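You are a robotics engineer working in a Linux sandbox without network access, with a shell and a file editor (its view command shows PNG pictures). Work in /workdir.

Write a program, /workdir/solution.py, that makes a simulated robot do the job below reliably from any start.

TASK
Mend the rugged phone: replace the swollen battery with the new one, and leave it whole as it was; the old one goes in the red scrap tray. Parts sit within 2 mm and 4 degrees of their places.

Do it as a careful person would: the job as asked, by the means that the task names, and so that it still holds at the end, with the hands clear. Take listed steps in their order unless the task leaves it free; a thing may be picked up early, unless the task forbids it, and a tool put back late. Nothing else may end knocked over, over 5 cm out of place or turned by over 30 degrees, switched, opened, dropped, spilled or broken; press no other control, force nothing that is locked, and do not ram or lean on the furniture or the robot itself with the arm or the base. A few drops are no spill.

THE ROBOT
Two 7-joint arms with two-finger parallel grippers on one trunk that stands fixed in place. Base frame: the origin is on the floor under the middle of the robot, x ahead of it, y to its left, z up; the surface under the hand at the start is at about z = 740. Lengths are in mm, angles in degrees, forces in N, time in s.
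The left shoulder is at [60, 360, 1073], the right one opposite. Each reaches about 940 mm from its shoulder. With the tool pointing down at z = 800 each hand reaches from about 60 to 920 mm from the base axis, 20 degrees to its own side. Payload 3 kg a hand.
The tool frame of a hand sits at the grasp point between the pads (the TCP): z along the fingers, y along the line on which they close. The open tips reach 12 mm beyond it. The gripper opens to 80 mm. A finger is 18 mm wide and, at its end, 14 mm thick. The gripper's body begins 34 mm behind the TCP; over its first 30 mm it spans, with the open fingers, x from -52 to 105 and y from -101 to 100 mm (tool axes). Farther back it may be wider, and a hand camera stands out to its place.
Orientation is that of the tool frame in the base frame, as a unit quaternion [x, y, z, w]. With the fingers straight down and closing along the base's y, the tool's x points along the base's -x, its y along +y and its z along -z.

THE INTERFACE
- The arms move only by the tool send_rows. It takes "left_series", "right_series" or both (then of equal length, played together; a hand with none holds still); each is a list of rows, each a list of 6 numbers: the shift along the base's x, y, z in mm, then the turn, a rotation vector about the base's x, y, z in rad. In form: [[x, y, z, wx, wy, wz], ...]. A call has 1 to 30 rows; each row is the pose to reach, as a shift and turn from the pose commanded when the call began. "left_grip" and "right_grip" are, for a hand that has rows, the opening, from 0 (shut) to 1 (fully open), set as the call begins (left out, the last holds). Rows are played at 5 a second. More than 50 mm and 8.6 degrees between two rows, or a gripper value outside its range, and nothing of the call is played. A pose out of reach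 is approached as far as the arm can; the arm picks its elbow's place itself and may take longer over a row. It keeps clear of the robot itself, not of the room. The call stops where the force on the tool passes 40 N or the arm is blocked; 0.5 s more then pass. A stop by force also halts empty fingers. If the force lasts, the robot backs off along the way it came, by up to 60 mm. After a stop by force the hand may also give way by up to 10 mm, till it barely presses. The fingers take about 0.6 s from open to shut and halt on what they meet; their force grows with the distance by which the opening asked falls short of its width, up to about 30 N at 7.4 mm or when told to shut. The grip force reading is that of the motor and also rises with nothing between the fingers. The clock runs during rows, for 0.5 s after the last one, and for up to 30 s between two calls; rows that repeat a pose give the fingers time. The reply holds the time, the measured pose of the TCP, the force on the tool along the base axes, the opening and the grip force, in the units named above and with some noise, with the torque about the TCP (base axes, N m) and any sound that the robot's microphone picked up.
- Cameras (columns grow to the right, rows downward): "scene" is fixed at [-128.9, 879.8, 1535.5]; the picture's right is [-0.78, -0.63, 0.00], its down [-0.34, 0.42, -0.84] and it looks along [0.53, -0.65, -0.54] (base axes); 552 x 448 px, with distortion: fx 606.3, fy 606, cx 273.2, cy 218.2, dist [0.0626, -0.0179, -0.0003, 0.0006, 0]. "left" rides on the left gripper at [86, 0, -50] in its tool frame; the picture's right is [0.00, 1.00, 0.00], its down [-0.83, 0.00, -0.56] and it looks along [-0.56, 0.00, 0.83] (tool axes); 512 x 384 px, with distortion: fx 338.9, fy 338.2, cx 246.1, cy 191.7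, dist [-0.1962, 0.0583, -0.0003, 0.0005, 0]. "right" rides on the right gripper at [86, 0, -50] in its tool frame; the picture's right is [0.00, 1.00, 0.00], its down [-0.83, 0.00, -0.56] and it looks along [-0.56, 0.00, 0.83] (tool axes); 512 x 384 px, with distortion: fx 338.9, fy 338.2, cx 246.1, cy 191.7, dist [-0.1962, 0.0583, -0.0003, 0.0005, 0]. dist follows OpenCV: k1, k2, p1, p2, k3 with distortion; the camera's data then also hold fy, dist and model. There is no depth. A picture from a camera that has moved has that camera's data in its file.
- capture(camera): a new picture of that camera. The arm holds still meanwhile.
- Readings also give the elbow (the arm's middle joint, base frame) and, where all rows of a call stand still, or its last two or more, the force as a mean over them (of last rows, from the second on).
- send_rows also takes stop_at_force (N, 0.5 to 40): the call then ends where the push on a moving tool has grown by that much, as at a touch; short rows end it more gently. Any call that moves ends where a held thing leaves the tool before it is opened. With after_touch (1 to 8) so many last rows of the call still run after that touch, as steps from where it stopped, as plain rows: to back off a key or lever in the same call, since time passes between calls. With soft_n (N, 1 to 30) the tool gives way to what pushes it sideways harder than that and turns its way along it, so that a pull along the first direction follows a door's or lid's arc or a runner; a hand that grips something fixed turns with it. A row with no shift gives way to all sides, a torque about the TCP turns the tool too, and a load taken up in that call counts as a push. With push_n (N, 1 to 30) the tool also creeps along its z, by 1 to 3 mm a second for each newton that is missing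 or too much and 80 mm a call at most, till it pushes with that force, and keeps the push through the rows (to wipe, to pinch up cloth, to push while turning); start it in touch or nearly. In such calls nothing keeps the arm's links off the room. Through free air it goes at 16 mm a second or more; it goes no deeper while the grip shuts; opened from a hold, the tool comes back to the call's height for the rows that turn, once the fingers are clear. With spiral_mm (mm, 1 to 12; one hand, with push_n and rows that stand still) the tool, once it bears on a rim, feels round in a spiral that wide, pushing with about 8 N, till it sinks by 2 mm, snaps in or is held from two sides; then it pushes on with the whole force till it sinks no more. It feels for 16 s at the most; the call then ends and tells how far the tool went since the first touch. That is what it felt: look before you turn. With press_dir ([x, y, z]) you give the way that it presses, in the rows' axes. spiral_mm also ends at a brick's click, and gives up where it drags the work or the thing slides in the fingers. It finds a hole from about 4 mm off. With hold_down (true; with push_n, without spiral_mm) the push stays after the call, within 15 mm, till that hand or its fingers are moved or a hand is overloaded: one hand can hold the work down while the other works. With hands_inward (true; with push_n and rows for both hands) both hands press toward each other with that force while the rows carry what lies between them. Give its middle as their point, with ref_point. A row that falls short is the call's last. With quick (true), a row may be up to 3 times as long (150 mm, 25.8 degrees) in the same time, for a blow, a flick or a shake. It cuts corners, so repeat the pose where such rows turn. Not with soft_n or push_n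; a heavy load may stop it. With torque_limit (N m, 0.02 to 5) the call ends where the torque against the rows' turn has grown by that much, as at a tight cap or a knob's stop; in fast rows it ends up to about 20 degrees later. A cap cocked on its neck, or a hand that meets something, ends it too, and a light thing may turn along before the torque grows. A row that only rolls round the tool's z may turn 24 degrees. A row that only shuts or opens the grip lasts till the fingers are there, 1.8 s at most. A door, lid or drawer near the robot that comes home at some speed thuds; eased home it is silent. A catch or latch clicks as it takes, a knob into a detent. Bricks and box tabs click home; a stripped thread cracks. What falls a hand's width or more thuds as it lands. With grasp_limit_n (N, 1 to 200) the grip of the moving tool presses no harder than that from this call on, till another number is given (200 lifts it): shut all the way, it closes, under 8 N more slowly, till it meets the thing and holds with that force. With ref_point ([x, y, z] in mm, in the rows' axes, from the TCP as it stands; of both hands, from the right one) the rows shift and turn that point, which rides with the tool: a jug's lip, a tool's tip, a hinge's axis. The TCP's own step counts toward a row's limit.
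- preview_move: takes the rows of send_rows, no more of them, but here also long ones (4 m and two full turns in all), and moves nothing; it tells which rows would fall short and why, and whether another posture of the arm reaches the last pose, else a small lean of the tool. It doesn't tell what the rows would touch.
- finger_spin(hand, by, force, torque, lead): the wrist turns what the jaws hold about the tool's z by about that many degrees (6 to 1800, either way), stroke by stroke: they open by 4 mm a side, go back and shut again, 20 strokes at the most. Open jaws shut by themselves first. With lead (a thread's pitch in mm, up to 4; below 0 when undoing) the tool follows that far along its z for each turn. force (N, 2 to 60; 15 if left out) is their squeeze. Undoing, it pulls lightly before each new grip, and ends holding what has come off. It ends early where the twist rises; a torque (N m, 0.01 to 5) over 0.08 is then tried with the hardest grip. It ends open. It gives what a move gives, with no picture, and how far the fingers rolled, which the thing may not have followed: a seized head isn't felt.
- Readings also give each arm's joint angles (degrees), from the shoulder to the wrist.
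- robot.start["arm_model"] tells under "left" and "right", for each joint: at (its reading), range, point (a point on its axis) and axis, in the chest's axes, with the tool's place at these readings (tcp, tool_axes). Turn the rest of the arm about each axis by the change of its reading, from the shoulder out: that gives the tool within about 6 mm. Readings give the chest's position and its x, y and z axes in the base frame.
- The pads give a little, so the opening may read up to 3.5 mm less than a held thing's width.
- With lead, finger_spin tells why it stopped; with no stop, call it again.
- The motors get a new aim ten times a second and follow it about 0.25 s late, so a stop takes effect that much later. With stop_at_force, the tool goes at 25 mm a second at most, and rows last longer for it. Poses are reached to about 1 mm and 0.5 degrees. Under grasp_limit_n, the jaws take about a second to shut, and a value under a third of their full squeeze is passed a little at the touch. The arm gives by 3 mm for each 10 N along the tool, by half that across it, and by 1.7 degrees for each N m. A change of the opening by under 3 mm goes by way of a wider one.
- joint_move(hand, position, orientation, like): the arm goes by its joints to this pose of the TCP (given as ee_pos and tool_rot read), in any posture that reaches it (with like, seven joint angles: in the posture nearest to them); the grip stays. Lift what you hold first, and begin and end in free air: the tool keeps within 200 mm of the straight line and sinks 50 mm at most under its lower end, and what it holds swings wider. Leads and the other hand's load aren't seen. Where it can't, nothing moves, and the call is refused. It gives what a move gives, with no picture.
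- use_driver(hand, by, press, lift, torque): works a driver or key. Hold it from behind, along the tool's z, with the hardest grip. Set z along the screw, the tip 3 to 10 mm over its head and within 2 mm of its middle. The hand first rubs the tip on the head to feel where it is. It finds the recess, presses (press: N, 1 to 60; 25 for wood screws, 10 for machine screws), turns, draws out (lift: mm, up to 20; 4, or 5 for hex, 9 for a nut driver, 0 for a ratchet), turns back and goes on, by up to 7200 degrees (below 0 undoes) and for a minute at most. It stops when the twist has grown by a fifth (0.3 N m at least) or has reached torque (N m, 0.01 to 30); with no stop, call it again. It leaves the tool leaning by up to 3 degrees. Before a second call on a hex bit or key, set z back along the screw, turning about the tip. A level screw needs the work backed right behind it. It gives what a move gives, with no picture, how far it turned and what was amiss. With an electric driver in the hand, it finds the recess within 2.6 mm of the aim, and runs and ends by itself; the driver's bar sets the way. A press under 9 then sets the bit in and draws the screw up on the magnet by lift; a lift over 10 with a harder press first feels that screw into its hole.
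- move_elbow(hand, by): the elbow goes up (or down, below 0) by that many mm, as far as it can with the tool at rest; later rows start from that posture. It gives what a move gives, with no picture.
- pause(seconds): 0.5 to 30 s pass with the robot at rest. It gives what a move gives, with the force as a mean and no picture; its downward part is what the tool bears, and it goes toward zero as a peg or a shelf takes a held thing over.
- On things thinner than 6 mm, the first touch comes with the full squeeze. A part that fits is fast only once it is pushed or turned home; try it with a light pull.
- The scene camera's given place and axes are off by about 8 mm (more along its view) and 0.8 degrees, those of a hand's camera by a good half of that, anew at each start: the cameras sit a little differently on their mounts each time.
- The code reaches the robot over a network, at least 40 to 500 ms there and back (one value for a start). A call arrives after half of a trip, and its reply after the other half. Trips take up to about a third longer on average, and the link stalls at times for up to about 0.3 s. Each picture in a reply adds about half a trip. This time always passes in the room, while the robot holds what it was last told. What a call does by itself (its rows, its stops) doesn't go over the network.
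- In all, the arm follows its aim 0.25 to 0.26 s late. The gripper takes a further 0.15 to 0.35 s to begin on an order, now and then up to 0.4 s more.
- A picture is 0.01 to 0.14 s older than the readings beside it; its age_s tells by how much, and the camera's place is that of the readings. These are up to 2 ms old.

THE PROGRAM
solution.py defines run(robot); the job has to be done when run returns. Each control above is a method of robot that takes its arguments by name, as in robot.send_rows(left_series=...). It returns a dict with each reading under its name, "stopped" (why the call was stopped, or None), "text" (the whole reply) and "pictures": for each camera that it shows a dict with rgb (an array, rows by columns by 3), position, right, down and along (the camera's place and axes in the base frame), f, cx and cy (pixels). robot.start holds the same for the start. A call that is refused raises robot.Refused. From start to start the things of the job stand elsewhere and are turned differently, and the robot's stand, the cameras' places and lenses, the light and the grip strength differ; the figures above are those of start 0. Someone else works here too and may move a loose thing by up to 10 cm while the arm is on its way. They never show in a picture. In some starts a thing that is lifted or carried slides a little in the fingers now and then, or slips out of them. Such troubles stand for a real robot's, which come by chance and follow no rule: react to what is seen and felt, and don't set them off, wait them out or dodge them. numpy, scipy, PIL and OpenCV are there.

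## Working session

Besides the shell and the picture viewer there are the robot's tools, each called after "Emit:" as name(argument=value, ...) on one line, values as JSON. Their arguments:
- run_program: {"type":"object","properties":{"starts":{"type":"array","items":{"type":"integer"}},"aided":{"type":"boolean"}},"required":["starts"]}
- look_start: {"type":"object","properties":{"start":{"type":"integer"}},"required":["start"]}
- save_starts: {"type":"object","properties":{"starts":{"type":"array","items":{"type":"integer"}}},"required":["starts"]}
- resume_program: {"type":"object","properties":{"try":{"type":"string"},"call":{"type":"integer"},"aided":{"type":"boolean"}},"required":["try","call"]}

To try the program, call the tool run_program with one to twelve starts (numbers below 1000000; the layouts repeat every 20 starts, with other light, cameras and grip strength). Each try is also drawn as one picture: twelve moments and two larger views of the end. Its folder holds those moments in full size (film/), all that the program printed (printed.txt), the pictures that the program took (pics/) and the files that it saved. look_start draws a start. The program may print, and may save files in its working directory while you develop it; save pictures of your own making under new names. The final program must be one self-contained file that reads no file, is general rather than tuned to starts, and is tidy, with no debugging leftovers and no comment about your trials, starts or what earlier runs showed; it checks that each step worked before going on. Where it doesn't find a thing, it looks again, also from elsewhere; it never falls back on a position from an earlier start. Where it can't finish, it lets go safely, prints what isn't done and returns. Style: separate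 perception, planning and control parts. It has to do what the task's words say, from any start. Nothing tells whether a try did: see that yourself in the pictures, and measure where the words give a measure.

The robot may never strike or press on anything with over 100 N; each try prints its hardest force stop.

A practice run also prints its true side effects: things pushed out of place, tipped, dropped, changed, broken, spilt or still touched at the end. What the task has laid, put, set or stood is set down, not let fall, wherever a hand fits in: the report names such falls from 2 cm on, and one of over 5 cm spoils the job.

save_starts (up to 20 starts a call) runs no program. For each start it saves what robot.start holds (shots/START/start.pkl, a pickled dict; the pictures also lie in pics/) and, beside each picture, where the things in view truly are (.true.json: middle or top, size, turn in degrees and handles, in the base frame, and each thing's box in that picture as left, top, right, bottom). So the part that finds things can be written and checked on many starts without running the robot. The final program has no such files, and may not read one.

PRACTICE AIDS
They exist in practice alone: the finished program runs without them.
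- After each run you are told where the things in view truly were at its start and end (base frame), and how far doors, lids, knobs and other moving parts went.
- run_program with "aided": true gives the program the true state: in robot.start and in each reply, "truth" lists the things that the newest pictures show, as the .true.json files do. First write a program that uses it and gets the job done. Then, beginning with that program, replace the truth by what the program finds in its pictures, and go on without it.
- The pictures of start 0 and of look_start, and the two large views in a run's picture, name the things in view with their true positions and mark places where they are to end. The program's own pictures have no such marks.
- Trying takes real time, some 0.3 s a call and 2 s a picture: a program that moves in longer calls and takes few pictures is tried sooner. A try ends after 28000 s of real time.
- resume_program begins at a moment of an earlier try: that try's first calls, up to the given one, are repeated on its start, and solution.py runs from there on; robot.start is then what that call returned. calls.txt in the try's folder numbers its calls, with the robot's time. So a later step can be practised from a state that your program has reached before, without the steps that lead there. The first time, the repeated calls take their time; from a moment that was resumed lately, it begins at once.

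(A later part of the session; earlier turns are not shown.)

```bash
cd /workdir && sed -n 1,300p src/e_control.py
```

```text
# ---------------------------------------------------------------- control

class Mishap(Exception):
    """A step didn't work; the hand backs off and the job is planned anew."""


class Arm:
    """One arm with its camera. All moves start from the measured pose."""

    def __init__(self, robot, side):
        self.robot, self.side, self.reading = robot, side, robot.start
        self.mount = np.zeros(6)
        self.catches = COVER.catch
        self.camera = self.pose.inverse() @ given_camera(robot.start["pictures"][side])
        self.gains = colour_gains(robot.start["pictures"][side], finger_solids(self.pose, self.opening))
        self.pictures_taken = 1

    @property
    def pose(self):
        return Pose(self.reading[f"{self.side}_ee_pos"], Rotation.from_quat(self.reading[f"{self.side}_tool_rot"]))

    @property
    def opening(self):
        return self.reading[f"{self.side}_grip_width"]

    @property
    def touched(self):
        """Whether the last call ended against something."""
        reason = self.reading["stopped"] or ""
        return bool(reason) and "left the tool" not in reason

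    def listen(self, reply):
        """Counts the phone's catches that hold: each snaps as it takes and pops as it lets go."""
        for line in reply["text"].splitlines():
            if line.startswith("heard"):
                self.catches = int(np.clip(self.catches + line.count("snap") - line.count("pop"), 0, COVER.catch))

    def play(self, rows, opening=None, **options):
        rows = [[float(value) for value in row] + [0.0] * (6 - len(row)) for row in rows]
        if opening is not None:
            options[f"{self.side}_grip"] = float(np.clip(opening / 80, 0, 1))
        self.reading = self.robot.send_rows(**{f"{self.side}_series": rows}, **options)
        self.listen(self.reading)

    def stay(self, rows, opening=None, **options):
        self.play([(0, 0, 0)] * rows, opening, **options)

    def move_by(self, shift, stride, rest=0, **options):
        count = int(np.clip(np.ceil(np.linalg.norm(shift) / stride), 1, 30 - rest))
        self.play([np.multiply(shift, min(k / count, 1)) for k in range(1, count + 1 + rest)], **options)

    def step_toward(self, goal, stride=40.0, rest=1, gain=1.0, **options):
        """One call along the straight way to the goal, the wrist turning through its middle range."""
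        start = self.pose
        shift = (goal.p - start.p) * (gain, gain, 1)
        turn = heading_of(goal) - heading_of(start)
        lean = (Rotation.from_euler("z", -turn, degrees=True) * goal.r * start.r.inv()).as_rotvec()
        count = int(np.ceil(max(np.linalg.norm(shift) / stride, (abs(turn) + np.degrees(np.linalg.norm(lean))) / 8, 1)))
        shares = np.minimum(np.arange(1, count + 1 + rest) / count, 1)[:20, None]
        turns = Rotation.from_euler("z", shares * turn, degrees=True) * Rotation.from_rotvec(shares * lean)
        self.play(np.c_[shares * shift, turns.as_rotvec()], **options)

    def move_to(self, goal, stride=40.0, **options):
        """Goes to a pose in free air."""
        for _ in range(6):
            self.step_toward(goal, stride, **options)
            if self.touched:
                raise Mishap("the hand met something on its way")
            gap = self.pose.step_to(goal)
            if np.linalg.norm(gap[:3]) < 4.5 and np.linalg.norm(gap[3:]) < 2:
                return
        raise Mishap("the arm doesn't reach the place")

    def swing_to(self, goal, posture):
        """Goes to a pose high in free air by the joints, in an elbow-up posture that keeps the arm off the walls."""
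        try:
            self.reading = self.robot.joint_move(hand=self.side, position=goal.p.tolist(),
                                                 orientation=goal.r.as_quat().tolist(), like=posture)
        except self.robot.Refused:
            self.move_to(goal)

    def rise_to(self, height, stride=15.0):
        for _ in range(2):
            if self.pose.p[2] < height - 3:
                self.move_by((0, 0, height - self.pose.p[2]), stride)

    def aim_at(self, target, distance, heading, pitch):
        """Sets the camera at this distance from a target, looking at it."""
        camera = hand_pose((0, 0, 0), heading, pitch) @ self.camera
        self.move_to(hand_pose(target - camera.apply([0, 0, distance]), heading, pitch), opening=80)

    def look(self, holding=False):
        """A picture, and the tool's pose as it was taken. A held part's edges show before the fingers."""
        reply = self.robot.capture(camera=self.side)
        self.listen(reply)
        picture = reply["pictures"][self.side]
        picture = dict(picture, rgb=cv2.transform(picture["rgb"], np.diag(self.gains)))
        self.pictures_taken += 1
        drift = self.camera.step_to(self.pose.inverse() @ given_camera(picture))
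        self.camera = self.camera.nudged(drift / min(self.pictures_taken, 12))
        tool = given_camera(picture) @ self.camera.inverse()
        return View(picture, self.mount, [] if holding else finger_solids(tool, self.opening)), tool

    def weight(self):
        """The mean downward pull on the tool."""
        self.stay(10)
        return -self.reading.get(f"{self.side}_mean force", self.reading[f"{self.side}_force"])[2]


class Repair:
    """The job: one hand does the work; the other stands aside unless a part has to be turned over."""

    def __init__(self, robot):
        self.robot, self.scene = robot, Scene()
        self.worker = self.helper = self.arm = self.held = self.hold = None
        self.misfits = {part: 0 for part in MENDED}
        self.fumbled = set()

    # -- looking

    def find_board(self):
        """Finds the repair board, and gives the work to the arm on its side."""
        arms = {side: Arm(self.robot, side) for side in HEADINGS}
        for view in itertools.chain([View(self.robot.start["pictures"]["scene"])], self.sweep(arms)):
            for board in likely_poses(view, BOARD, np.array([550, 0, TABLE_HEIGHT]), 600, 1):
                self.scene.poses[BOARD] = board
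                self.worker = self.arm = arms.pop("left" if board.p[1] > 0 else "right")
                self.helper, = arms.values()
                self.stand_aside(self.helper)
                return
        raise Mishap("the repair board is nowhere to be seen")

    @staticmethod
    def sweep(arms):
        for y, (side, arm) in itertools.product((250, 150), arms.items()):
            arm.move_to(hand_pose((500, y * OUTWARD[side], 1180), 0, 20))
            yield arm.look()[0]

    def stand_aside(self, arm):
        rest = plan_rest(self.scene, arm.side)
        if np.linalg.norm(arm.pose.p - rest.p) > 70:
            arm.move_by(arm.pose.r.apply([0, 0, -60]), 20)
            arm.rise_to(self.scene.poses[BOARD].p[2] + 200, stride=30)
            arm.swing_to(rest, HAND_DOWN)

    def overviews(self):
        """Pictures of the whole board: first from above its middle, then from elsewhere."""
        board = self.scene.poses[BOARD].p + (0, 0, BOARD.size[2])
        self.arm.rise_to(board[2] + 110)
        for x, y, distance in ((0, 0, 440), (-40, 110, 330), (-40, -110, 330), (50, 0, 330)):
            self.arm.aim_at(board + (x, y, 0), distance, 0, 20)
            yield self.arm.look()[0]

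    def survey(self, things):
        """Looks over the board till these things are seen. One that stays hidden keeps its last known pose."""
        for view in self.overviews():
            things = self.scene.survey(view, things)
            if not things:
                return
        for thing in things:
            if thing not in self.scene.poses:
                raise Mishap(f"the {thing.name} is nowhere to be seen")

    def calibrate_camera(self):
        """Finds the phone, and from several pictures of it how the hand's camera really sits."""
        scene, arm = self.scene, self.arm
        deck = scene.poses[BOARD].p + (0, 0, BOARD.size[2] + DECK_OVER_MAT)
        for overview in self.overviews():
            rough = best_sighting(overview, CLOSED_PHONE, likely_poses(overview, CLOSED_PHONE, deck, 250))
            if rough.quality < 0.4:
                continue
            views = []
            for heading, pitch, distance in ((0, 22, 190), (45, 0, 170), (0, -15, 170), (-80, 0, 160), (0, 0, 165)):
                arm.aim_at(rough.pose.apply([15.6, 0, 14]), distance, heading * OUTWARD[arm.side], pitch)
                views.append(arm.look()[0])
            guesses = likely_poses(views[0], CLOSED_PHONE, rough.pose.p, 80, 1)
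            near = best_sighting(views[0], CLOSED_PHONE, guesses, (20, 20, 20, 1, 1, 20))
            mount, phone = calibrate(views, CLOSED_PHONE, Pose.level(*near.pose.p[:2], deck[2], near.pose.yaw))
            if phone.quality > 0.75:
                arm.mount, scene.poses[PHONE] = mount, phone.pose
                return
        raise Mishap("the phone is nowhere to be seen")

    def take_stock(self):
        """Notes the board's exact place, its free spots, the tray, and the new battery on its rests."""
        scene = self.scene
        scene.first_overview = view = next(self.overviews())
        guesses = likely_poses(view, BOARD, np.r_[scene.poses[BOARD].p[:2], scene.mat - BOARD.size[2]], 300, 1)
        board = best_sighting(view, BOARD, guesses)
        if board.quality > 0.4:
            scene.poses[BOARD] = board.pose
        missing = scene.survey(view, [TRAY, NEW_BATTERY])
        if missing:
            self.survey(missing)
        battery = self.inspect(NEW_BATTERY)[0]
        if battery.p[2] > scene.mat + RESTS_OVER_MAT / 2:
            scene.rests = Pose.level(*battery.p[:2], scene.mat + RESTS_OVER_MAT, battery.yaw)

    def inspect(self, thing):
        """Looks at a thing from close above until its pose is known exactly; returns it and the picture."""
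        scene, arm = self.scene, self.arm
        ahead = 0 if thing is PHONE or thing in scene.inside else -5
        height = 125 if thing is TRAY else 90
        for attempt, aside in enumerate((0, 0, 35, -35, 0, 0)):
            if scene.on_edge(thing):
                raise Mishap(f"the {thing.name} stands on its edge")
            known = scene.pose(thing)
            heading = easy_heading(arm.side, known.yaw)
            arm.rise_to(scene.mat + 80)
            arm.move_to(hand_pose(Pose.level(*known.p, heading).apply([ahead, aside, height]), heading), opening=80)
            view = arm.look()[0]
            pose = scene.examine(view, thing)
            if pose is None and attempt in (0, 3):
                if attempt > 0 and thing in scene.loose:
                    scene.decoys.append((thing, known.p))
                self.survey([PHONE if thing in scene.inside else thing])
            elif pose and np.linalg.norm(pose.p - known.p) < 20 and abs(wrapped(2 * (pose.yaw - known.yaw))) < 40:
                return pose, view
        raise Mishap(f"the {thing.name} can't be made out")

    # -- gripping and carrying

    @property
    def held_pose(self):
        return self.arm.pose @ self.hold.inverse()

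    def check_hold(self, see=True):
        """Makes sure that the part is still in the fingers, and sees how it sits there now."""
        part, arm = self.held, self.arm
        self.scene.poses[part] = self.held_pose
        self.scene.vague.add(part)
        if abs(arm.opening - span_of(part, self.hold)) > 4.5:
            self.held = None
            if 4 < arm.opening < 25:
                self.lay_over()
            raise Mishap(f"the {part.name} is not in the fingers")
        if see:
            view, tool = arm.look(holding=True)
            model = UNDERSIDES[part] if part in self.scene.flipped else part
            self.hold = hold_in(view, model, tool, self.hold) or self.hold
            return view

    def lay_over(self):
        """Sets down a part that the fingers have caught on edge, and tips it back gently toward the phone."""
        arm = self.arm
        across = arm.pose.r.apply([0, 1, 0]) * (1, 1, 0)
        arm.move_by((0, 0, self.scene.mat + FINGERTIP + 5 - arm.pose.p[2]), 4, stop_at_force=2)
        arm.move_by((0, 0, 1), 0.5, rest=2, opening=arm.opening + 25)
        arm.move_by(across * np.copysign(25, across @ (self.scene.poses[PHONE].p - arm.pose.p)), 3, stop_at_force=3)
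        arm.stay(3, opening=50)

    def pick(self, part, to_seat=False):
        scene, arm = self.scene, self.arm
        pose, hold = self.approach(part, to_seat)
        self.reach_down(part, pose @ hold)
        arm.stay(5, opening=0)
        self.held, self.hold = part, squared(pose.inverse() @ arm.pose)
        self.check_hold(see=False)
        if part.catch and np.linalg.norm(pose.p - scene.poses[PHONE].p) < 4:
            self.loosen(part)
        if part in scene.inside:
            scene.inside.remove(part)
        self.lift()

    def approach(self, part, to_seat):
        """Brings the open fingers just over the part and looks once more; returns its pose and the planned hold.

        A neighbour may hide the part from there; it is then enough that it hasn't moved between two inspections."""
        scene, arm = self.scene, self.arm
        earlier = None
        for attempt in range(6):
            pose, view = self.inspect(part)
            hold, opening = plan_grip(scene, arm.side, part, pose, to_seat)
            awkward = part in self.fumbled or cramped(scene, part, pose, hold, opening)
            if awkward and attempt < 3 and part in scene.loose and self.shove(part):
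                continue
            arm.move_to(pose @ hold @ Pose((0, 0, -part.depth - 12 - 0.3 * pose.tilt)), opening=opening)
            confirmed = scene.confirm(view, arm.look()[0], part)
            if confirmed or earlier and np.abs(earlier.step_to(pose)).max() < 3:
                return confirmed or pose, hold
            earlier = pose
        raise Mishap(f"the {part.name} doesn't stay in its place")

    def push(self, start, end):
        arm = self.arm
        arm.rise_to(start.p[2] + 60)
        arm.move_to(start.shifted(z=60), opening=0)
        for goal in (start.shifted(z=4), start, end):
            arm.step_toward(goal, stride=5, rest=0, stop_at_force=4)
            if arm.touched:
                break
        arm.move_by(3 * unit(start.p - end.p), 3)

    def shove(self, part):
        """Pushes a part to where the fingers have room beside it; returns whether there was a way to."""
        way = plan_shove(self.scene, self.arm.side, part)
        self.fumbled.discard(part)
        if way:
```

```bash
cd /workdir && sed -n 301,590p src/e_control.py
```

```text
            self.push(*way)
        return bool(way)

    def topple(self, part):
        self.push(*plan_toppling(self.scene, self.arm.side, part))
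        standing = self.scene.poses[part]
        self.scene.poses[part] = Pose.level(*standing.p[:2], self.scene.mat, standing.yaw)
        self.survey([part])

    def reach_down(self, part, grip):
        """Feels the fingers down to just the planned depth."""
        arm = self.arm
        for short in (3, 0, 0):
            arm.step_toward(grip @ Pose((0, 0, -short)), stride=4, rest=0, gain=0.7, stop_at_force=4)
            lacking = -grip.step_to(arm.pose)[2]
            if arm.touched and lacking > part.depth - 4:
                self.fumbled.add(part)
                raise Mishap(f"the fingers met something beside the {part.name}")
            if abs(lacking) < 1:
                return

    def loosen(self, part):
        """Frees a snapped-on part by a slight twist while lifting, and makes sure that the phone stays down."""
        arm = self.arm
        seated = arm.pose
        for angle in np.radians([1.3, -1.9, 2.4, -2.9, 3.3]):
            arm.play([(0, 0, up, 0, 0, share * angle)
                      for up, share in [(0.4, 0.5), (0.9, 1), (1.5, 1), (2.3, 0.5)] + [(3, 0)] * 3])
            arm.move_by((0, 0, max(0.5, seated.p[2] + 3.5 - arm.pose.p[2])), 2, rest=1)
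            self.check_hold(see=False)
            if arm.catches < part.catch:
                break
            arm.step_toward(seated, stride=1.5, rest=0, stop_at_force=2)
        arm.move_by((0, 0, seated.p[2] + 6 - arm.pose.p[2]), 2)
        if arm.weight() > 1.1 and arm.weight() > 1.1:
            arm.step_toward(seated, stride=1.5, rest=0, stop_at_force=2)
            self.release()
            raise Mishap(f"the phone comes up with the {part.name}")
        arm.catches = min(arm.catches, part.catch - 1)

    def lift(self):
        """Raises the part till its lowest corner clears all on the mat, however it slides in the fingers."""
        for attempt in range(4):
            lacking = self.scene.poses[PHONE].p[2] + CARRY_OVER_DECK - lowest(self.held, self.held_pose)
            if attempt > 0 and lacking < 3:
                return
            self.arm.move_by((0, 0, max(lacking, 3)), 8, rest=1)
            self.check_hold()

    def carry(self, place):
        """Brings the part over a place, feeling for anything in its way; returns a picture from there."""
        height = self.scene.poses[PHONE].p[2] + CARRY_OVER_DECK
        goal = place.shifted(z=height - lowest(self.held, place)) @ self.hold
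        for _ in range(6):
            self.arm.step_toward(goal, stride=12, stop_at_force=4)
            touched = self.arm.touched
            self.check_hold(see=False)
            if touched:
                self.lift()
                goal = goal.shifted(z=max(4.0, self.arm.pose.p[2] - goal.p[2]))
            elif np.abs(self.arm.pose.step_to(goal)).max() < 4.5:
                return self.check_hold()
        raise Mishap(f"the way of the {self.held.name} is blocked")

    def lower(self, level):
        """Lowers the part till it rests on something, at that level or higher."""
        for _ in range(3):
            self.arm.move_by((0, 0, min(level - lowest(self.held, self.held_pose), 0) - 5), 4, stop_at_force=2)
            touched = self.arm.touched
            self.check_hold(see=False)
            if touched:
                return

    def release(self):
        """Opens while easing off, so that the fingertips don't sink onto what is beneath, and draws back."""
        arm = self.arm
        arm.move_by((0, 0, 1), 0.5, rest=2, opening=plan_release(self.scene, self.held, self.held_pose, self.hold))
        self.held = None
        arm.move_by(arm.pose.r.apply([0, 0, -25]), 12)

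    # -- the steps

    def lay_aside(self):
        part, scene = self.held, self.scene
        place = plan_parking(scene, self.arm.side, part, self.hold)
        if place is None:
            raise Mishap(f"there is no room for the {part.name}")
        self.carry(place)
        self.lower(scene.mat)
        self.release()
        scene.poses[part] = Pose.level(*scene.poses[part].p[:2], scene.mat, scene.poses[part].yaw)
        self.back_to_work()
        self.inspect(part)

    def back_to_work(self):
        self.stand_aside(self.helper)
        self.arm = self.worker

    def park(self, part):
        self.pick(part)
        self.lay_aside()

    def turn_over(self):
        """Passes an upside-down part to the other hand, which takes it from the far side and lays it down."""
        part, scene, giver, taker = self.held, self.scene, self.worker, self.helper
        offer, wide = plan_offering(scene, giver.side), part.size[1] + 18
        giver.rise_to(offer.p[2] - 60, stride=30)
        giver.swing_to(offer, HAND_INWARD)
        taker.move_to(offer @ plan_taking(part, self.hold) @ Pose((0, 0, -130)), opening=wide)
        self.check_hold()
        grip = giver.pose @ plan_taking(part, self.hold)
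        taker.move_to(grip @ Pose((0, 0, -30)))
        for _ in range(2):
            taker.step_toward(grip, stride=5, rest=0, gain=0.7, stop_at_force=5)
        if grip.step_to(taker.pose)[2] < -4:
            raise Mishap(f"the other hand doesn't get round the {part.name}")
        taker.stay(5, opening=0)
        upright = self.held_pose @ Pose((0, 0, part.size[2])) @ UPSIDE_DOWN
        self.arm, self.hold = taker, squared(upright.inverse() @ taker.pose)
        scene.flipped.discard(part)
        giver.stay(4, opening=wide)
        self.stand_aside(giver)
        self.check_hold(see=False)
        taker.move_to(hand_pose(offer.p - (0, 0, 70), 0))
        self.lay_aside()

    def scrap(self, part):
        scene = self.scene
        self.inspect(TRAY)
        self.pick(part)
        if not is_plain(self.hold):
            self.lay_aside()
            return
        for _ in range(3):
            known, place = scene.poses[TRAY], plan_scrapping(scene, self.arm.side, self.hold)
            view = self.carry(place)
            view.hide([self.held_pose.apply(corners_of(part))] + finger_solids(self.arm.pose, self.arm.opening))
            tray = best_sighting(view, TRAY, [known] + likely_poses(view, TRAY, known.p, 150, 1))
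            if tray.quality < 0.4:
                break
            scene.poses[TRAY] = tray.pose
            if np.linalg.norm(tray.pose.p - known.p) < 4 and abs(wrapped(2 * (tray.pose.yaw - known.yaw))) < 10:
                self.lower(place.p[2])
                self.release()
                self.inspect(part)
                return
        raise Mishap("the scrap tray is not where it was")

    def fit(self, part):
        """Seats a part and checks it. If its hold doesn't allow that, it is laid down to be picked up better."""
        scene, arm = self.scene, self.arm
        self.inspect(PHONE)
        self.pick(part, to_seat=True)
        if part in scene.flipped and is_plain(self.hold):
            self.turn_over()
            return
        seat = plan_seating(scene, part, self.hold)
        if seat is not None:
            self.carry(seat)
            seat = plan_seating(scene, part, self.hold)
        if seat is None:
            self.lay_aside()
            return
        self.insert(seat)
        self.press_home()
        self.release()
        scene.poses[part] = seat
        if arm.catches >= part.catch:
            scene.inside.append(part)
            if sits_home(part, *self.inspect(PHONE)):
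                return
            scene.inside.pop()
        self.misfits[part] += 1
        if scene.inside and (self.misfits[part] % 2 == 0 or arm.catches < scene.inside[-1].catch):
            scene.poses[scene.inside.pop()] = scene.poses[PHONE]
        raise Mishap(f"the {part.name} didn't go home")

    def insert(self, seat):
        """Lowers the part into its seat; where it lands on a rim, it feels round for the way in."""
        arm = self.arm
        short_of_head = -1.5 if self.held is COVER else 0
        for _ in range(3):
            arm.move_to(seat @ Pose((short_of_head, 0, 11)) @ self.hold, stride=4)
            self.check_hold()
            for height in (7, 5.5):
                arm.step_toward(seat @ Pose((0, 0, height)) @ self.hold, stride=1.5, gain=0.7, stop_at_force=3)
                if arm.touched:
                    break
            arm.move_by((0, 0, -max(self.height_over(seat), 0) - 4), 1.5, stop_at_force=2)
            self.check_hold(see=self.height_over(seat) > 2)
            if self.height_over(seat) > 2:
                arm.stay(6, push_n=8, spiral_mm=3)
                self.check_hold()
            if self.height_over(seat) < 2.2:
                return
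            arm.move_by((0, 0, 6), 3)
        self.lift()
        raise Mishap(f"the {self.held.name} doesn't find its seat")

    def height_over(self, seat):
        return self.held_pose.p[2] - seat.p[2]

    def press_home(self):
        """Pushes steadily, giving way to the sides, till the catch has taken and the part is right down."""
        part, arm = self.held, self.arm
        for force in (16, 24) if part.catch else (5,):
            arm.stay(9, push_n=force, soft_n=1)
            if arm.catches >= part.catch:
                break
        arm.stay(4, push_n=2, soft_n=1)
        self.check_hold(see=False)

    # -- the whole job

    def put_down_safely(self):
        """Lays down what a hand holds, on a free spot or else where it is, and takes the hands clear."""
        if self.arm is self.worker:
            self.back_to_work()
        if self.held is not None:
            try:
                self.lift()
                self.lay_aside()
            except Mishap:
                if self.held is not None:
                    self.lower(self.scene.mat - BOARD.size[2])
                    self.release()
        self.back_to_work()
        self.stand_aside(self.worker)

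    def verify(self):
        """A last look at the tray and the phone; what is amiss goes back on the list."""
        self.inspect(OLD_BATTERY)
        self.inspect(TRAY)
        self.inspect(PHONE)
        if self.arm.catches < COVER.catch:
            self.scene.poses[self.scene.inside.pop()] = self.scene.poses[PHONE]

    def work(self):
        scene = self.scene
        self.find_board()
        self.calibrate_camera()
        self.take_stock()
        actions = {"check": self.inspect, "topple": self.topple, "park": self.park, "scrap": self.scrap,
                   "fit": self.fit}
        mishaps, in_doubt = 0, False
        for _ in range(80):
            try:
                if in_doubt:
                    self.put_down_safely()
                    scene.decoys.clear()
                    self.survey([TRAY] + scene.loose)
                    in_doubt = False
                if next_step(scene) is None:
                    self.verify()
                step = next_step(scene)
                if step is None:
                    return
                actions[step[0]](step[1])
            except (Mishap, self.robot.Refused) as mishap:
                print(f"Trying again: {mishap}.")
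                mishaps, in_doubt = mishaps + 1, True
                if mishaps > 14:
                    break
        raise Mishap("too much went wrong")

    def undone(self):
        inside = self.scene.inside
        return (["put the swollen battery in the scrap tray"] * (not scrapped(self.scene))
                + [f"fit the {part.name}" for count, part in enumerate(MENDED, 1) if inside[:count] != MENDED[:count]])


def run(robot):
    repair = Repair(robot)
    try:
        repair.work()
        print("The phone is mended and closed; the swollen battery lies in the scrap tray.")
    except Exception as trouble:
        print(f"Stopped: {trouble}. Still to do: {'; '.join(repair.undone()) or 'a last check'}.")
    if repair.arm is not None:
        with contextlib.suppress(Mishap, robot.Refused):
            repair.put_down_safely()
```

Emit:
run_program(starts=[1000,1001,1002,1003,1004,1005,1006,1007,1008,1009,1010,1011])

```text
start 1000: the program ran to its end; ended at 246 s after 168 calls; force stops 0; side effects: none; picture: runs/041_start1000/film.png
truly, at the start (base frame, mm): new battery middle [403.0, 195.0, 762.0], turned -90.0 degrees; phone back cover middle [467.0, 75.0, 771.0], turned -90.0 degrees; scrap red top [401.0, -60.0, 753.0], turned -90.0 degrees; red scrap tray middle [401.0, -60.0, 760.0], turned -90.0 degrees; rugged phone middle [483.0, 75.0, 766.0], turned -90.0 degrees; phone repair board middle [473.0, 75.0, 750.0], turned -90.0 degrees; red staff t-shirt middle [402.0, 581.0, 782.0]; rugged phone leaflet middle [794.0, 95.0, 873.0], turned -97.0 degrees
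truly, at the end (base frame, mm): phone back cover middle [464.0, 76.0, 771.0], turned -90.0 degrees; swollen battery middle [399.0, -59.0, 758.0], turned -90.0 degrees; scrap red top [399.0, -60.0, 753.0], turned -90.0 degrees
The phone is mended and closed; the swollen battery lies in the scrap tray.

start 1001: the program ran to its end; ended at 382 s after 206 calls; force stops 1, the hardest at 40 N; side effects: none; picture: runs/041_start1001/film.png
truly, at the start (base frame, mm): new battery middle [403.0, 45.0, 762.0], turned -90.0 degrees; phone back cover middle [467.0, -75.0, 771.0], turned -90.0 degrees; scrap red top [401.0, -210.0, 753.0], turned -90.0 degrees; rugged phone leaflet middle [773.0, -88.0, 873.0], turned -97.0 degrees; red scrap tray middle [401.0, -210.0, 760.0], turned -90.0 degrees; rugged phone middle [483.0, -75.0, 766.0], turned -90.0 degrees; phone repair board middle [473.0, -75.0, 750.0], turned -90.0 degrees
truly, at the end (base frame, mm): phone back cover middle [467.0, -75.0, 771.0], turned -90.0 degrees; swollen battery middle [401.0, -210.0, 758.0], turned -90.0 degrees; scrap red top [401.0, -210.0, 753.0], turned -90.0 degrees
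Trying again: the swollen battery is not in the fingers.
The phone is mended and closed; the swollen battery lies in the scrap tray.

start 1002: the program ran to its end; ended at 292 s after 175 calls; force stops 0; side effects: none; picture: runs/041_start1002/film.png
truly, at the start (base frame, mm): new battery middle [453.0, 245.0, 762.0], turned -90.0 degrees; phone back cover middle [517.0, 125.0, 771.0], turned -90.0 degrees; scrap red top [451.0, -10.0, 753.0], turned -90.0 degrees; rugged phone middle [533.0, 125.0, 766.0], turned -90.0 degrees; phone repair board middle [523.0, 125.0, 750.0], turned -90.0 degrees; red staff t-shirt middle [452.0, 631.0, 782.0]; red scrap tray middle [451.0, -10.0, 760.0], turned -90.0 degrees
truly, at the end (base frame, mm): phone back cover middle [516.0, 125.0, 771.0], turned -90.0 degrees; swollen battery middle [451.0, -12.0, 758.0], turned -89.0 degrees; scrap red top [451.0, -10.0, 753.0], turned -90.0 degrees; red staff t-shirt middle [452.0, 631.0, 782.0]
The phone is mended and closed; the swollen battery lies in the scrap tray.

start 1003: the program ran to its end; ended at 461 s after 254 calls; force stops 0; side effects: none; picture: runs/041_start1003/film.png
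truly, at the start (base frame, mm): new battery middle [453.0, 95.0, 762.0], turned -90.0 degrees; phone back cover middle [517.0, -25.0, 771.0], turned -90.0 degrees; scrap red top [451.0, -160.0, 753.0], turned -90.0 degrees; red scrap tray middle [451.0, -160.0, 760.0], turned -90.0 degrees; rugged phone leaflet middle [796.0, 74.0, 873.0], turned -87.0 degrees; rugged phone middle [533.0, -25.0, 766.0], turned -90.0 degrees; phone repair board middle [523.0, -25.0, 750.0], turned -90.0 degrees; red staff t-shirt middle [452.0, 481.0, 782.0]
truly, at the end (base frame, mm): phone back cover middle [517.0, -25.0, 771.0], turned -90.0 degrees; swollen battery middle [451.0, -160.0, 758.0], turned -89.0 degrees; scrap red top [451.0, -160.0, 753.0], turned -90.0 degrees; red staff t-shirt middle [452.0, 481.0, 782.0]
Trying again: the swollen battery is not in the fingers.
Trying again: the swollen battery is not in the fingers.
Trying again: the new battery is not in the fingers.
The phone is mended and closed; the swollen battery lies in the scrap tray.

start 1004: the program ran to its end; ended at 268 s after 168 calls; force stops 0; side effects: none; picture: runs/041_start1004/film.png
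truly, at the start (base frame, mm): new battery middle [403.0, 95.0, 762.0], turned -90.0 degrees; phone back cover middle [467.0, -25.0, 771.0], turned -90.0 degrees; scrap red top [401.0, -160.0, 753.0], turned -90.0 degrees; red scrap tray middle [401.0, -160.0, 760.0], turned -90.0 degrees; rugged phone middle [483.0, -25.0, 766.0], turned -90.0 degrees; phone repair board middle [473.0, -25.0, 750.0], turned -90.0 degrees; red staff t-shirt middle [402.0, 481.0, 782.0]; rugged phone leaflet middle [812.0, -63.0, 873.0], turned -96.0 degrees
truly, at the end (base frame, mm): phone back cover middle [467.0, -26.0, 771.0], turned -90.0 degrees; swollen battery middle [402.0, -159.0, 758.0], turned -90.0 degrees; scrap red top [401.0, -160.0, 753.0], turned -90.0 degrees; red staff t-shirt middle [402.0, 481.0, 782.0]
The phone is mended and closed; the swollen battery lies in the scrap tray.

start 1005: the program ran to its end; ended at 257 s after 175 calls; force stops 0; side effects: none; picture: runs/041_start1005/film.png
truly, at the start (base frame, mm): new battery middle [403.0, 145.0, 762.0], turned -90.0 degrees; phone back cover middle [467.0, 25.0, 771.0], turned -90.0 degrees; scrap red top [401.0, -110.0, 753.0], turned -90.0 degrees; rugged phone leaflet middle [781.0, 138.0, 873.0], turned -97.0 degrees; rugged phone middle [483.0, 25.0, 766.0], turned -90.0 degrees; red scrap tray middle [401.0, -110.0, 760.0], turned -90.0 degrees; phone repair board middle [473.0, 25.0, 750.0], turned -90.0 degrees; red staff t-shirt middle [402.0, 531.0, 782.0]
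truly, at the end (base frame, mm): phone back cover middle [467.0, 26.0, 771.0], turned -90.0 degrees; swollen battery middle [400.0, -109.0, 758.0], turned -90.0 degrees; scrap red top [401.0, -109.0, 753.0], turned -90.0 degrees
The phone is mended and closed; the swollen battery lies in the scrap tray.

start 1006: the program ran to its end; ended at 273 s after 169 calls; force stops 0; side effects: none; picture: runs/041_start1006/film.png
truly, at the start (base frame, mm): new battery middle [503.0, 195.0, 762.0], turned -90.0 degrees; phone back cover middle [567.0, 75.0, 771.0], turned -90.0 degrees; scrap red top [557.0, -24.0, 753.0], turned 100.0 degrees; rugged phone middle [583.0, 75.0, 766.0], turned -90.0 degrees; phone repair board middle [573.0, 75.0, 750.0], turned -90.0 degrees; red scrap tray middle [557.0, -24.0, 760.0], turned 100.0 degrees; red staff t-shirt middle [502.0, 581.0, 782.0]; rugged phone leaflet middle [905.0, 54.0, 873.0], turned -87.0 degrees
truly, at the end (base frame, mm): phone back cover middle [566.0, 76.0, 771.0], turned -90.0 degrees; swollen battery middle [557.0, -23.0, 758.0], turned -80.0 degrees; scrap red top [557.0, -24.0, 753.0], turned 100.0 degrees
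The phone is mended and closed; the swollen battery lies in the scrap tray.

start 1007: the program ran to its end; ended at 295 s after 175 calls; force stops 0; side effects: none; picture: runs/041_start1007/film.png
truly, at the start (base frame, mm): new battery middle [403.0, 95.0, 762.0], turned -90.0 degrees; phone back cover middle [467.0, -25.0, 771.0], turned -90.0 degrees; scrap red top [401.0, -160.0, 753.0], turned -90.0 degrees; red scrap tray middle [401.0, -160.0, 760.0], turned -90.0 degrees; rugged phone middle [483.0, -25.0, 766.0], turned -90.0 degrees; phone repair board middle [473.0, -25.0, 750.0], turned -90.0 degrees; rugged phone leaflet middle [779.0, 90.0, 873.0], turned -77.0 degrees
truly, at the end (base frame, mm): new battery middle [466.0, -25.0, 769.0], turned -90.0 degrees; phone back cover middle [467.0, -25.0, 771.0], turned -90.0 degrees; swollen battery middle [401.0, -159.0, 758.0], turned -89.0 degrees; scrap red top [401.0, -160.0, 753.0], turned -90.0 degrees; red staff t-shirt middle [402.0, 481.0, 782.0]
The phone is mended and closed; the swollen battery lies in the scrap tray.

start 1008: the program ran to its end; ended at 249 s after 170 calls; force stops 0; side effects: none; picture: runs/041_start1008/film.png
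truly, at the start (base frame, mm): new battery middle [403.0, 45.0, 762.0], turned -90.0 degrees; phone back cover middle [467.0, -75.0, 771.0], turned -90.0 degrees; scrap red top [401.0, -210.0, 753.0], turned -90.0 degrees; rugged phone leaflet middle [758.0, -19.0, 873.0], turned -97.0 degrees; rugged phone middle [483.0, -75.0, 766.0], turned -90.0 degrees; red scrap tray middle [401.0, -210.0, 760.0], turned -90.0 degrees; phone repair board middle [473.0, -75.0, 750.0], turned -90.0 degrees; red staff t-shirt middle [402.0, 431.0, 782.0]
truly, at the end (base frame, mm): phone back cover middle [467.0, -75.0, 771.0], turned -89.0 degrees; swollen battery middle [402.0, -209.0, 758.0], turned -90.0 degrees; scrap red top [401.0, -210.0, 753.0], turned -90.0 degrees; red staff t-shirt middle [402.0, 431.0, 782.0]
The phone is mended and closed; the swollen battery lies in the scrap tray.

start 1009: the program ran to its end; ended at 267 s after 168 calls; force stops 0; side effects: none; picture: runs/041_start1009/film.png
truly, at the start (base frame, mm): new battery middle [453.0, 245.0, 762.0], turned -90.0 degrees; phone back cover middle [517.0, 125.0, 771.0], turned -90.0 degrees; scrap red top [580.0, 228.0, 753.0], turned -8.0 degrees; red scrap tray middle [580.0, 228.0, 760.0], turned -8.0 degrees; rugged phone middle [533.0, 125.0, 766.0], turned -90.0 degrees; phone repair board middle [523.0, 125.0, 750.0], turned -90.0 degrees; red staff t-shirt middle [452.0, 631.0, 782.0]
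truly, at the end (base frame, mm): phone back cover middle [516.0, 124.0, 771.0], turned -89.0 degrees; swollen battery middle [579.0, 226.0, 758.0], turned 173.0 degrees; scrap red top [580.0, 228.0, 753.0], turned -8.0 degrees; red staff t-shirt middle [452.0, 631.0, 782.0]
The phone is mended and closed; the swollen battery lies in the scrap tray.

start 1010: the program ran to its end; ended at 234 s after 165 calls; force stops 0; side effects: none; picture: runs/041_start1010/film.png
truly, at the start (base frame, mm): new battery middle [453.0, 195.0, 762.0], turned -90.0 degrees; phone back cover middle [517.0, 75.0, 771.0], turned -90.0 degrees; scrap red top [451.0, -60.0, 753.0], turned -90.0 degrees; red scrap tray middle [451.0, -60.0, 760.0], turned -90.0 degrees; rugged phone middle [533.0, 75.0, 766.0], turned -90.0 degrees; phone repair board middle [523.0, 75.0, 750.0], turned -90.0 degrees; red staff t-shirt middle [452.0, 581.0, 782.0]; rugged phone leaflet middle [875.0, 112.0, 873.0], turned -89.0 degrees
truly, at the end (base frame, mm): phone back cover middle [517.0, 76.0, 771.0], turned -90.0 degrees; swollen battery middle [452.0, -59.0, 758.0], turned -90.0 degrees; red staff t-shirt middle [452.0, 581.0, 782.0]
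The phone is mended and closed; the swollen battery lies in the scrap tray.

start 1011: the program ran to its end; ended at 279 s after 165 calls; force stops 0; side effects: none; picture: runs/041_start1011/film.png
truly, at the start (base frame, mm): new battery middle [453.0, 145.0, 762.0], turned -90.0 degrees; phone back cover middle [517.0, 25.0, 771.0], turned -90.0 degrees; scrap red top [451.0, -110.0, 753.0], turned -90.0 degrees; red scrap tray middle [451.0, -110.0, 760.0], turned -90.0 degrees; rugged phone middle [533.0, 25.0, 766.0], turned -90.0 degrees; phone repair board middle [523.0, 25.0, 750.0], turned -90.0 degrees; red staff t-shirt middle [452.0, 531.0, 782.0]; rugged phone leaflet middle [819.0, 108.0, 873.0], turned -86.0 degrees
truly, at the end (base frame, mm): phone back cover middle [517.0, 26.0, 771.0], turned -90.0 degrees; swollen battery middle [449.0, -105.0, 758.0], turned -91.0 degrees; red staff t-shirt middle [452.0, 531.0, 782.0]
The phone is mended and closed; the swollen battery lies in the scrap tray.
```

View /workdir/runs/041_start1007/film.png

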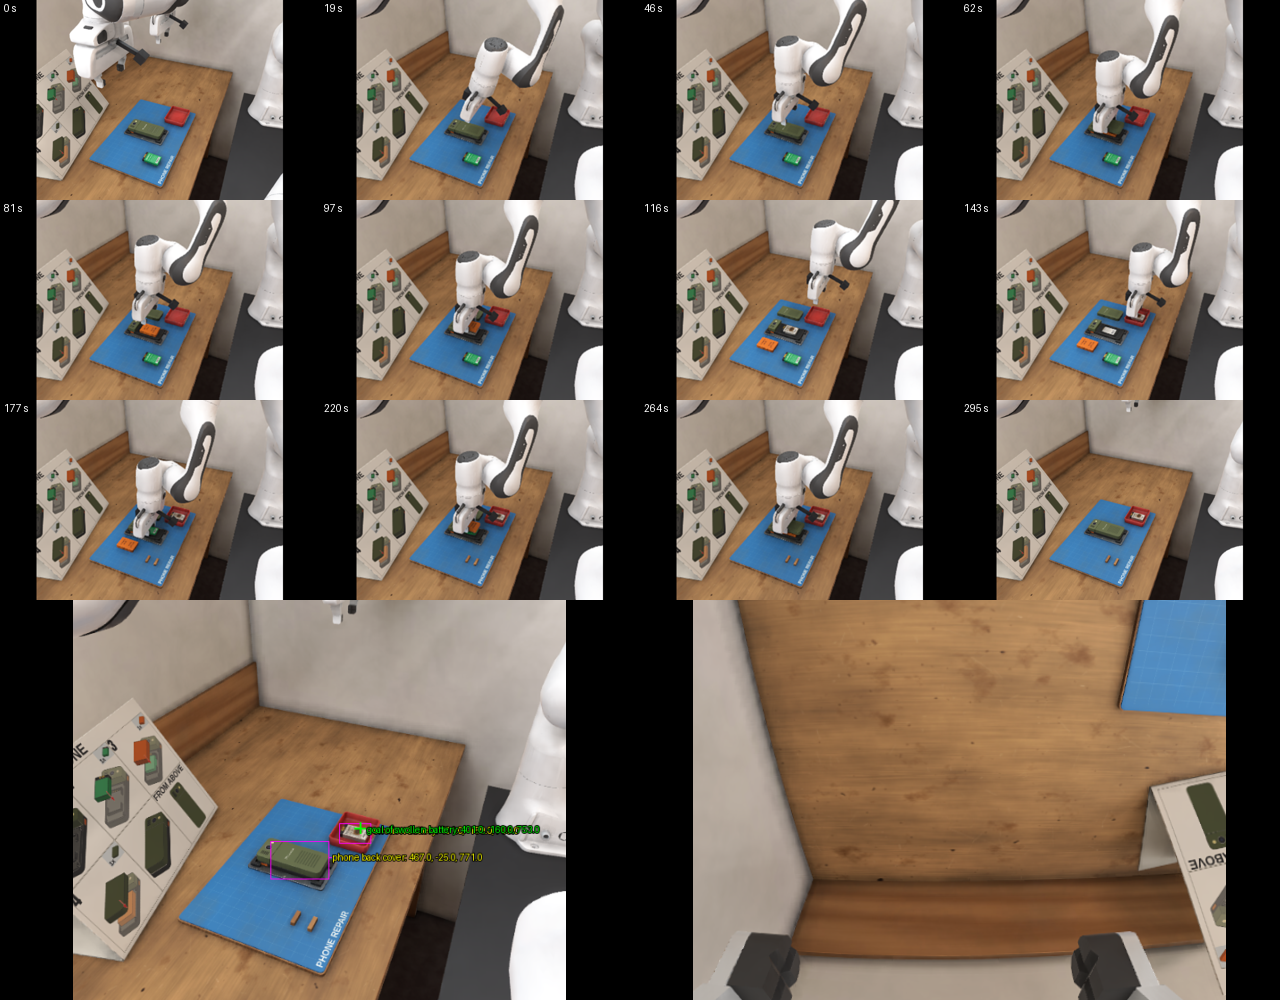

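```bash
cd /workdir && ls runs/041_start1001; grep -n -i -E "stop|force" runs/041_start1001/calls.txt | head -20; sed -n 70,125p runs/041_start1001/calls.txt | cut -c1-260
```

```text
calls.txt
film
film.png
pics
printed.txt
solution.py
70 130.3 s send_rows
71 132.3 s send_rows
72 133.9 s send_rows
73 134.2 s capture
74 138.4 s send_rows
75 140.0 s send_rows
76 141.5 s send_rows
77 143.7 s joint_move
78 147.3 s send_rows
79 147.6 s capture
80 158.3 s send_rows
81 158.7 s capture
82 160.7 s send_rows
83 161.0 s capture
84 162.9 s send_rows
85 163.2 s capture
86 167.7 s send_rows
87 168.0 s capture
88 170.8 s send_rows
89 171.8 s send_rows
90 172.8 s send_rows
91 174.9 s send_rows
92 176.9 s send_rows
93 177.3 s capture
94 190.1 s send_rows
95 190.4 s capture
96 196.1 s send_rows
97 198.2 s send_rows
98 199.7 s send_rows
99 201.1 s send_rows
100 204.8 s send_rows
101 205.1 s capture
102 208.4 s send_rows
103 208.7 s capture
104 211.7 s send_rows
105 212.0 s capture
106 214.6 s send_rows
107 214.9 s capture
108 217.2 s send_rows
109 218.3 s send_rows
110 220.5 s send_rows
111 222.6 s send_rows
112 223.0 s capture
113 233.6 s send_rows
114 237.5 s send_rows
115 237.8 s capture
116 241.3 s send_rows
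117 243.1 s send_rows
118 244.5 s send_rows
119 246.0 s send_rows
120 247.2 s send_rows
121 247.5 s capture
122 249.7 s send_rows
123 250.0 s capture
124 252.2 s send_rows
125 252.5 s capture
```

```bash
cd /workdir && ls runs/041_start1001/pics | grep png | tr '\n' ' '; cat runs/041_start1001/printed.txt; cat crop.py | head -40; cat lg.sh; sed -n 1,70p runs/041_start1001/calls.txt | tr '\n' ';'
```

```text
000_left.png 000_right.png 000_scene.png 005_right.png 008_right.png 010_right.png 013_right.png 015_right.png 018_right.png 020_right.png 023_right.png 025_right.png 028_right.png 030_right.png 042_right.png 045_right.png 052_right.png 055_right.png 057_right.png 069_right.png 072_right.png 079_right.png 082_right.png 084_right.png 086_right.png 092_right.png 100_right.png 103_right.png 105_right.png 107_right.png 110_right.png 117_right.png 120_right.png 127_right.png 129_right.png 131_right.png 134_right.png 139_right.png 143_right.png 150_right.png 152_right.png 154_right.png 156_right.png 162_right.png 164_right.png 166_right.png 177_right.png 179_right.png 182_right.png 184_right.png 189_right.png 191_right.png 194_right.png 206_right.png 208_right.png 210_right.png 212_right.png 218_right.png 220_right.png 222_right.png 233_right.png 235_right.png 237_right.png 239_right.png Trying again: the swollen battery is not in the fingers.
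The phone is mended and closed; the swollen battery lies in the scrap tray.
from off import *
ims=[]
for a in sys.argv[1:]:
    run,i=a.split(':'); s=load(run)[int(i)]; im=s['pic']['rgb'][:,:,::-1].copy(); cv2.putText(im,f"{run[-2:]}:{i} {s['tag']}",(4,14),0,0.5,(0,255,255),1); ims.append(im)
sheet(ims,'my/s1.png',3)
#!/bin/sh
# lg.sh RUN FROM TO : compact log between robot times
awk -v a=$2 -v b=$3 '/^[0-9]/{t=$1} t>=a&&t<=b' runs/$1/log.txt | sed -e "s/'stops so far[^']*',\? \?//" -e "s/the force on the tool changed by as[^']*/touch/" -e "s/ (left hand)//;s/ (right hand)//" -e "s/'stop_at_force'/saf/" -e 's/\[\]//' | awk '/^   PIC/{printf "   #%s", $2; next}{print}' | cut -c1-${4:-190}
1 1.5 s send_rows;2 3.4 s joint_move;3 6.0 s send_rows;4 6.4 s capture;5 11.5 s send_rows;6 11.8 s capture;7 14.9 s send_rows;8 15.2 s capture;9 18.0 s send_rows;10 18.4 s capture;11 22.0 s send_rows;12 22.4 s capture;13 25.8 s send_rows;14 26.1 s capture;15 29.7 s send_rows;16 30.0 s capture;17 41.0 s send_rows;18 41.5 s capture;19 44.4 s send_rows;20 44.7 s capture;21 46.8 s send_rows;22 47.1 s capture;23 48.8 s send_rows;24 49.2 s capture;25 51.6 s send_rows;26 53.4 s send_rows;27 56.5 s send_rows;28 58.7 s send_rows;29 60.0 s send_rows;30 61.2 s send_rows;31 64.1 s send_rows;32 65.7 s send_rows;33 66.1 s capture;34 72.4 s send_rows;35 72.8 s capture;36 76.2 s send_rows;37 78.4 s send_rows;38 79.9 s send_rows;39 81.3 s send_rows;40 82.6 s send_rows;41 83.0 s capture;42 85.4 s send_rows;43 85.7 s capture;44 87.4 s send_rows;45 87.8 s capture;46 90.0 s send_rows;47 91.0 s send_rows;48 93.3 s send_rows;49 95.5 s send_rows;50 96.8 s send_rows;51 98.0 s send_rows;52 100.9 s send_rows;53 102.5 s send_rows;54 102.9 s capture;55 108.4 s send_rows;56 108.7 s capture;57 112.1 s send_rows;58 114.1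 s send_rows;59 115.5 s send_rows;60 117.1 s send_rows;61 118.8 s send_rows;62 119.2 s capture;63 121.9 s send_rows;64 122.2 s capture;65 124.3 s send_rows;66 124.6 s capture;67 126.6 s send_rows;68 126.9 s capture;69 129.2 s send_rows;70 130.3 s send_rows;
```

View /workdir/runs/041_start1001/film.png

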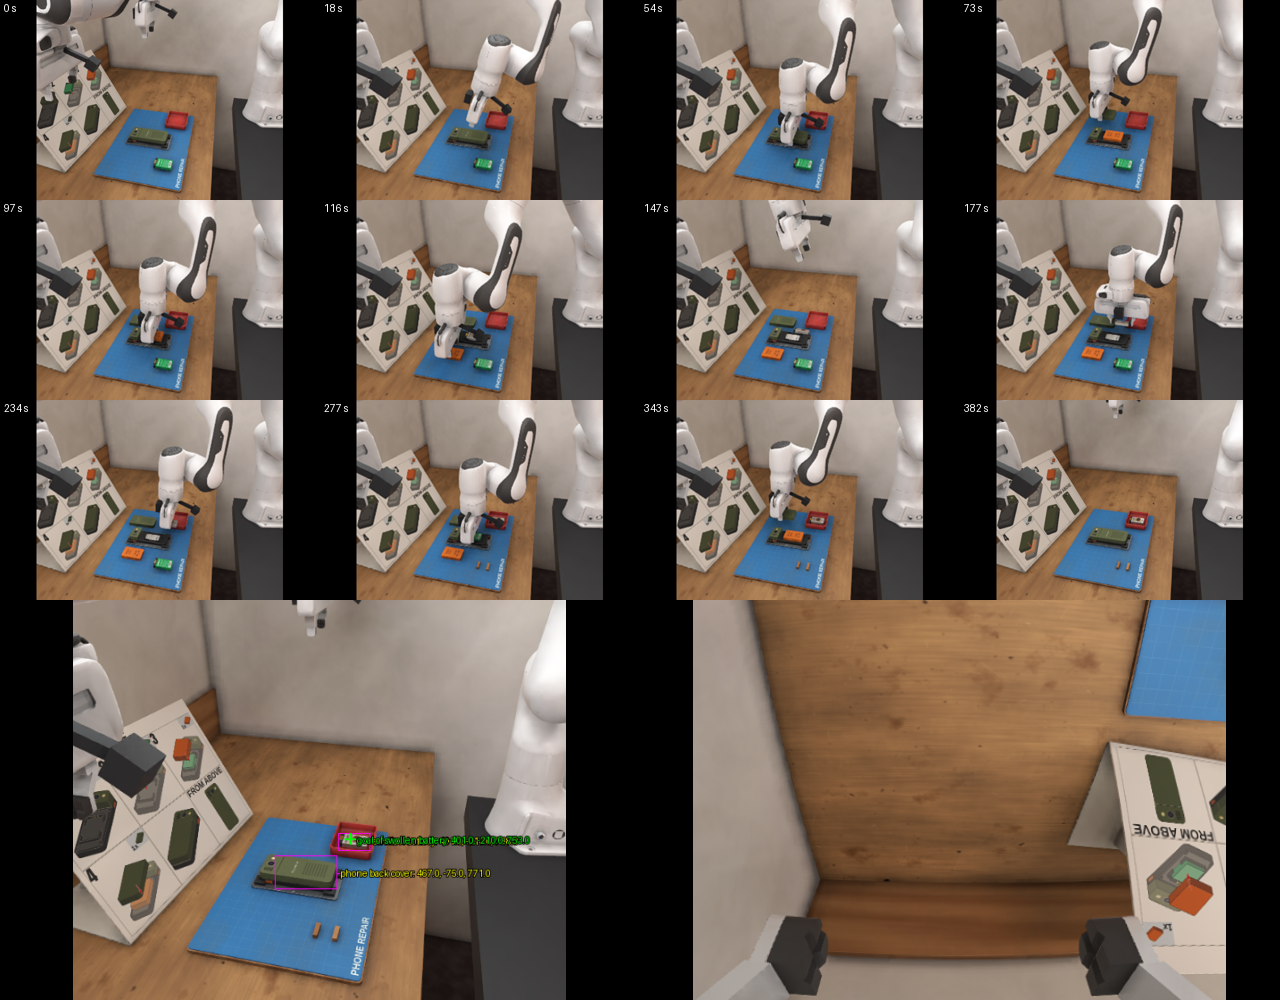

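```bash
cd /workdir && cp solution.py clean_041.py && md5sum solution.py runs/041_start1001/solution.py && cat > solution.py <<'EOF'
def run(robot):
    print(robot.start["text"][:1500])
EOF
```

```text
767349c58dc599e74e4d137db792417d  solution.py
767349c58dc599e74e4d137db792417d  runs/041_start1001/solution.py
```

Emit:
resume_program(try="041_start1001", call=86, aided=true)

```text
start 1001: the program ran to its end; ended at 163 s after 0 calls; force stops 0; side effects: none; picture: runs/042_start1001/film.png
truly, at the start (base frame, mm): new battery middle [403.0, 45.0, 762.0], turned -90.0 degrees; phone back cover middle [467.0, -75.0, 771.0], turned -90.0 degrees; scrap red top [401.0, -210.0, 753.0], turned -90.0 degrees; rugged phone leaflet middle [773.0, -88.0, 873.0], turned -97.0 degrees; red scrap tray middle [401.0, -210.0, 760.0], turned -90.0 degrees; rugged phone middle [483.0, -75.0, 766.0], turned -90.0 degrees; phone repair board middle [473.0, -75.0, 750.0], turned -90.0 degrees
truly, at the end (base frame, mm): new battery middle [403.0, 45.0, 762.0], turned -90.0 degrees; inner seal lid middle [518.0, 15.0, 755.0], turned -90.0 degrees; phone back cover middle [537.0, -175.0, 756.0], turned -90.0 degrees; swollen battery middle [443.0, -127.0, 760.0], turned -93.0 degrees; scrap red top [401.0, -210.0, 753.0], turned -90.0 degrees; phone repair board middle [473.0, -75.0, 750.0], turned -90.0 degrees; rugged phone middle [483.0, -75.0, 766.0], turned -90.0 degrees; red scrap tray middle [401.0, -210.0, 760.0], turned -90.0 degrees; rugged phone leaflet middle [773.0, -88.0, 873.0], turned -97.0 degrees
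time_s: 162.4
left_ee_pos: [549.5, 359.7, 1129.9]
left_tool_rot: [0.002, 1.0, 0.003, 0.002]
left_force: [0.5, -0.1, 0.7]
left_torque: [-0.01, -0.01, 0.02]
left_grip_width: 80.2
left_grasp_force: 0.1
left_joint angles: [0.7, -12.3, -0.5, 123.6, -0.4, 68.5, 0.1]
left_elbow: [72.4, 362.7, 1400.8]
right_ee_pos: [446.5, -122.6, 793.3]
right_tool_rot: [-0.703, 0.711, -0.002, -0.002]
right_force: [0.6, -0.7, 0.3]
right_torque: [0.01, 0.02, -0.03]
right_grip_width: 71.8
right_grasp_force: 0.0
right_joint angles: [-0.1, 21.6, 26.5, 143.6, -30.2, 19.5, -35.8]
right_elbow: [245.7, -320.1, 1338.8]
right joints allow a turn about the tool's z of: [220.0, -200.0]
chest position: [0.0, -0.1, 1072.9]
chest axes: [[1.0, 0.0, 0.0], [0.0, 1.0, 0.0], [0.0, 0.0, 1.0]]
```

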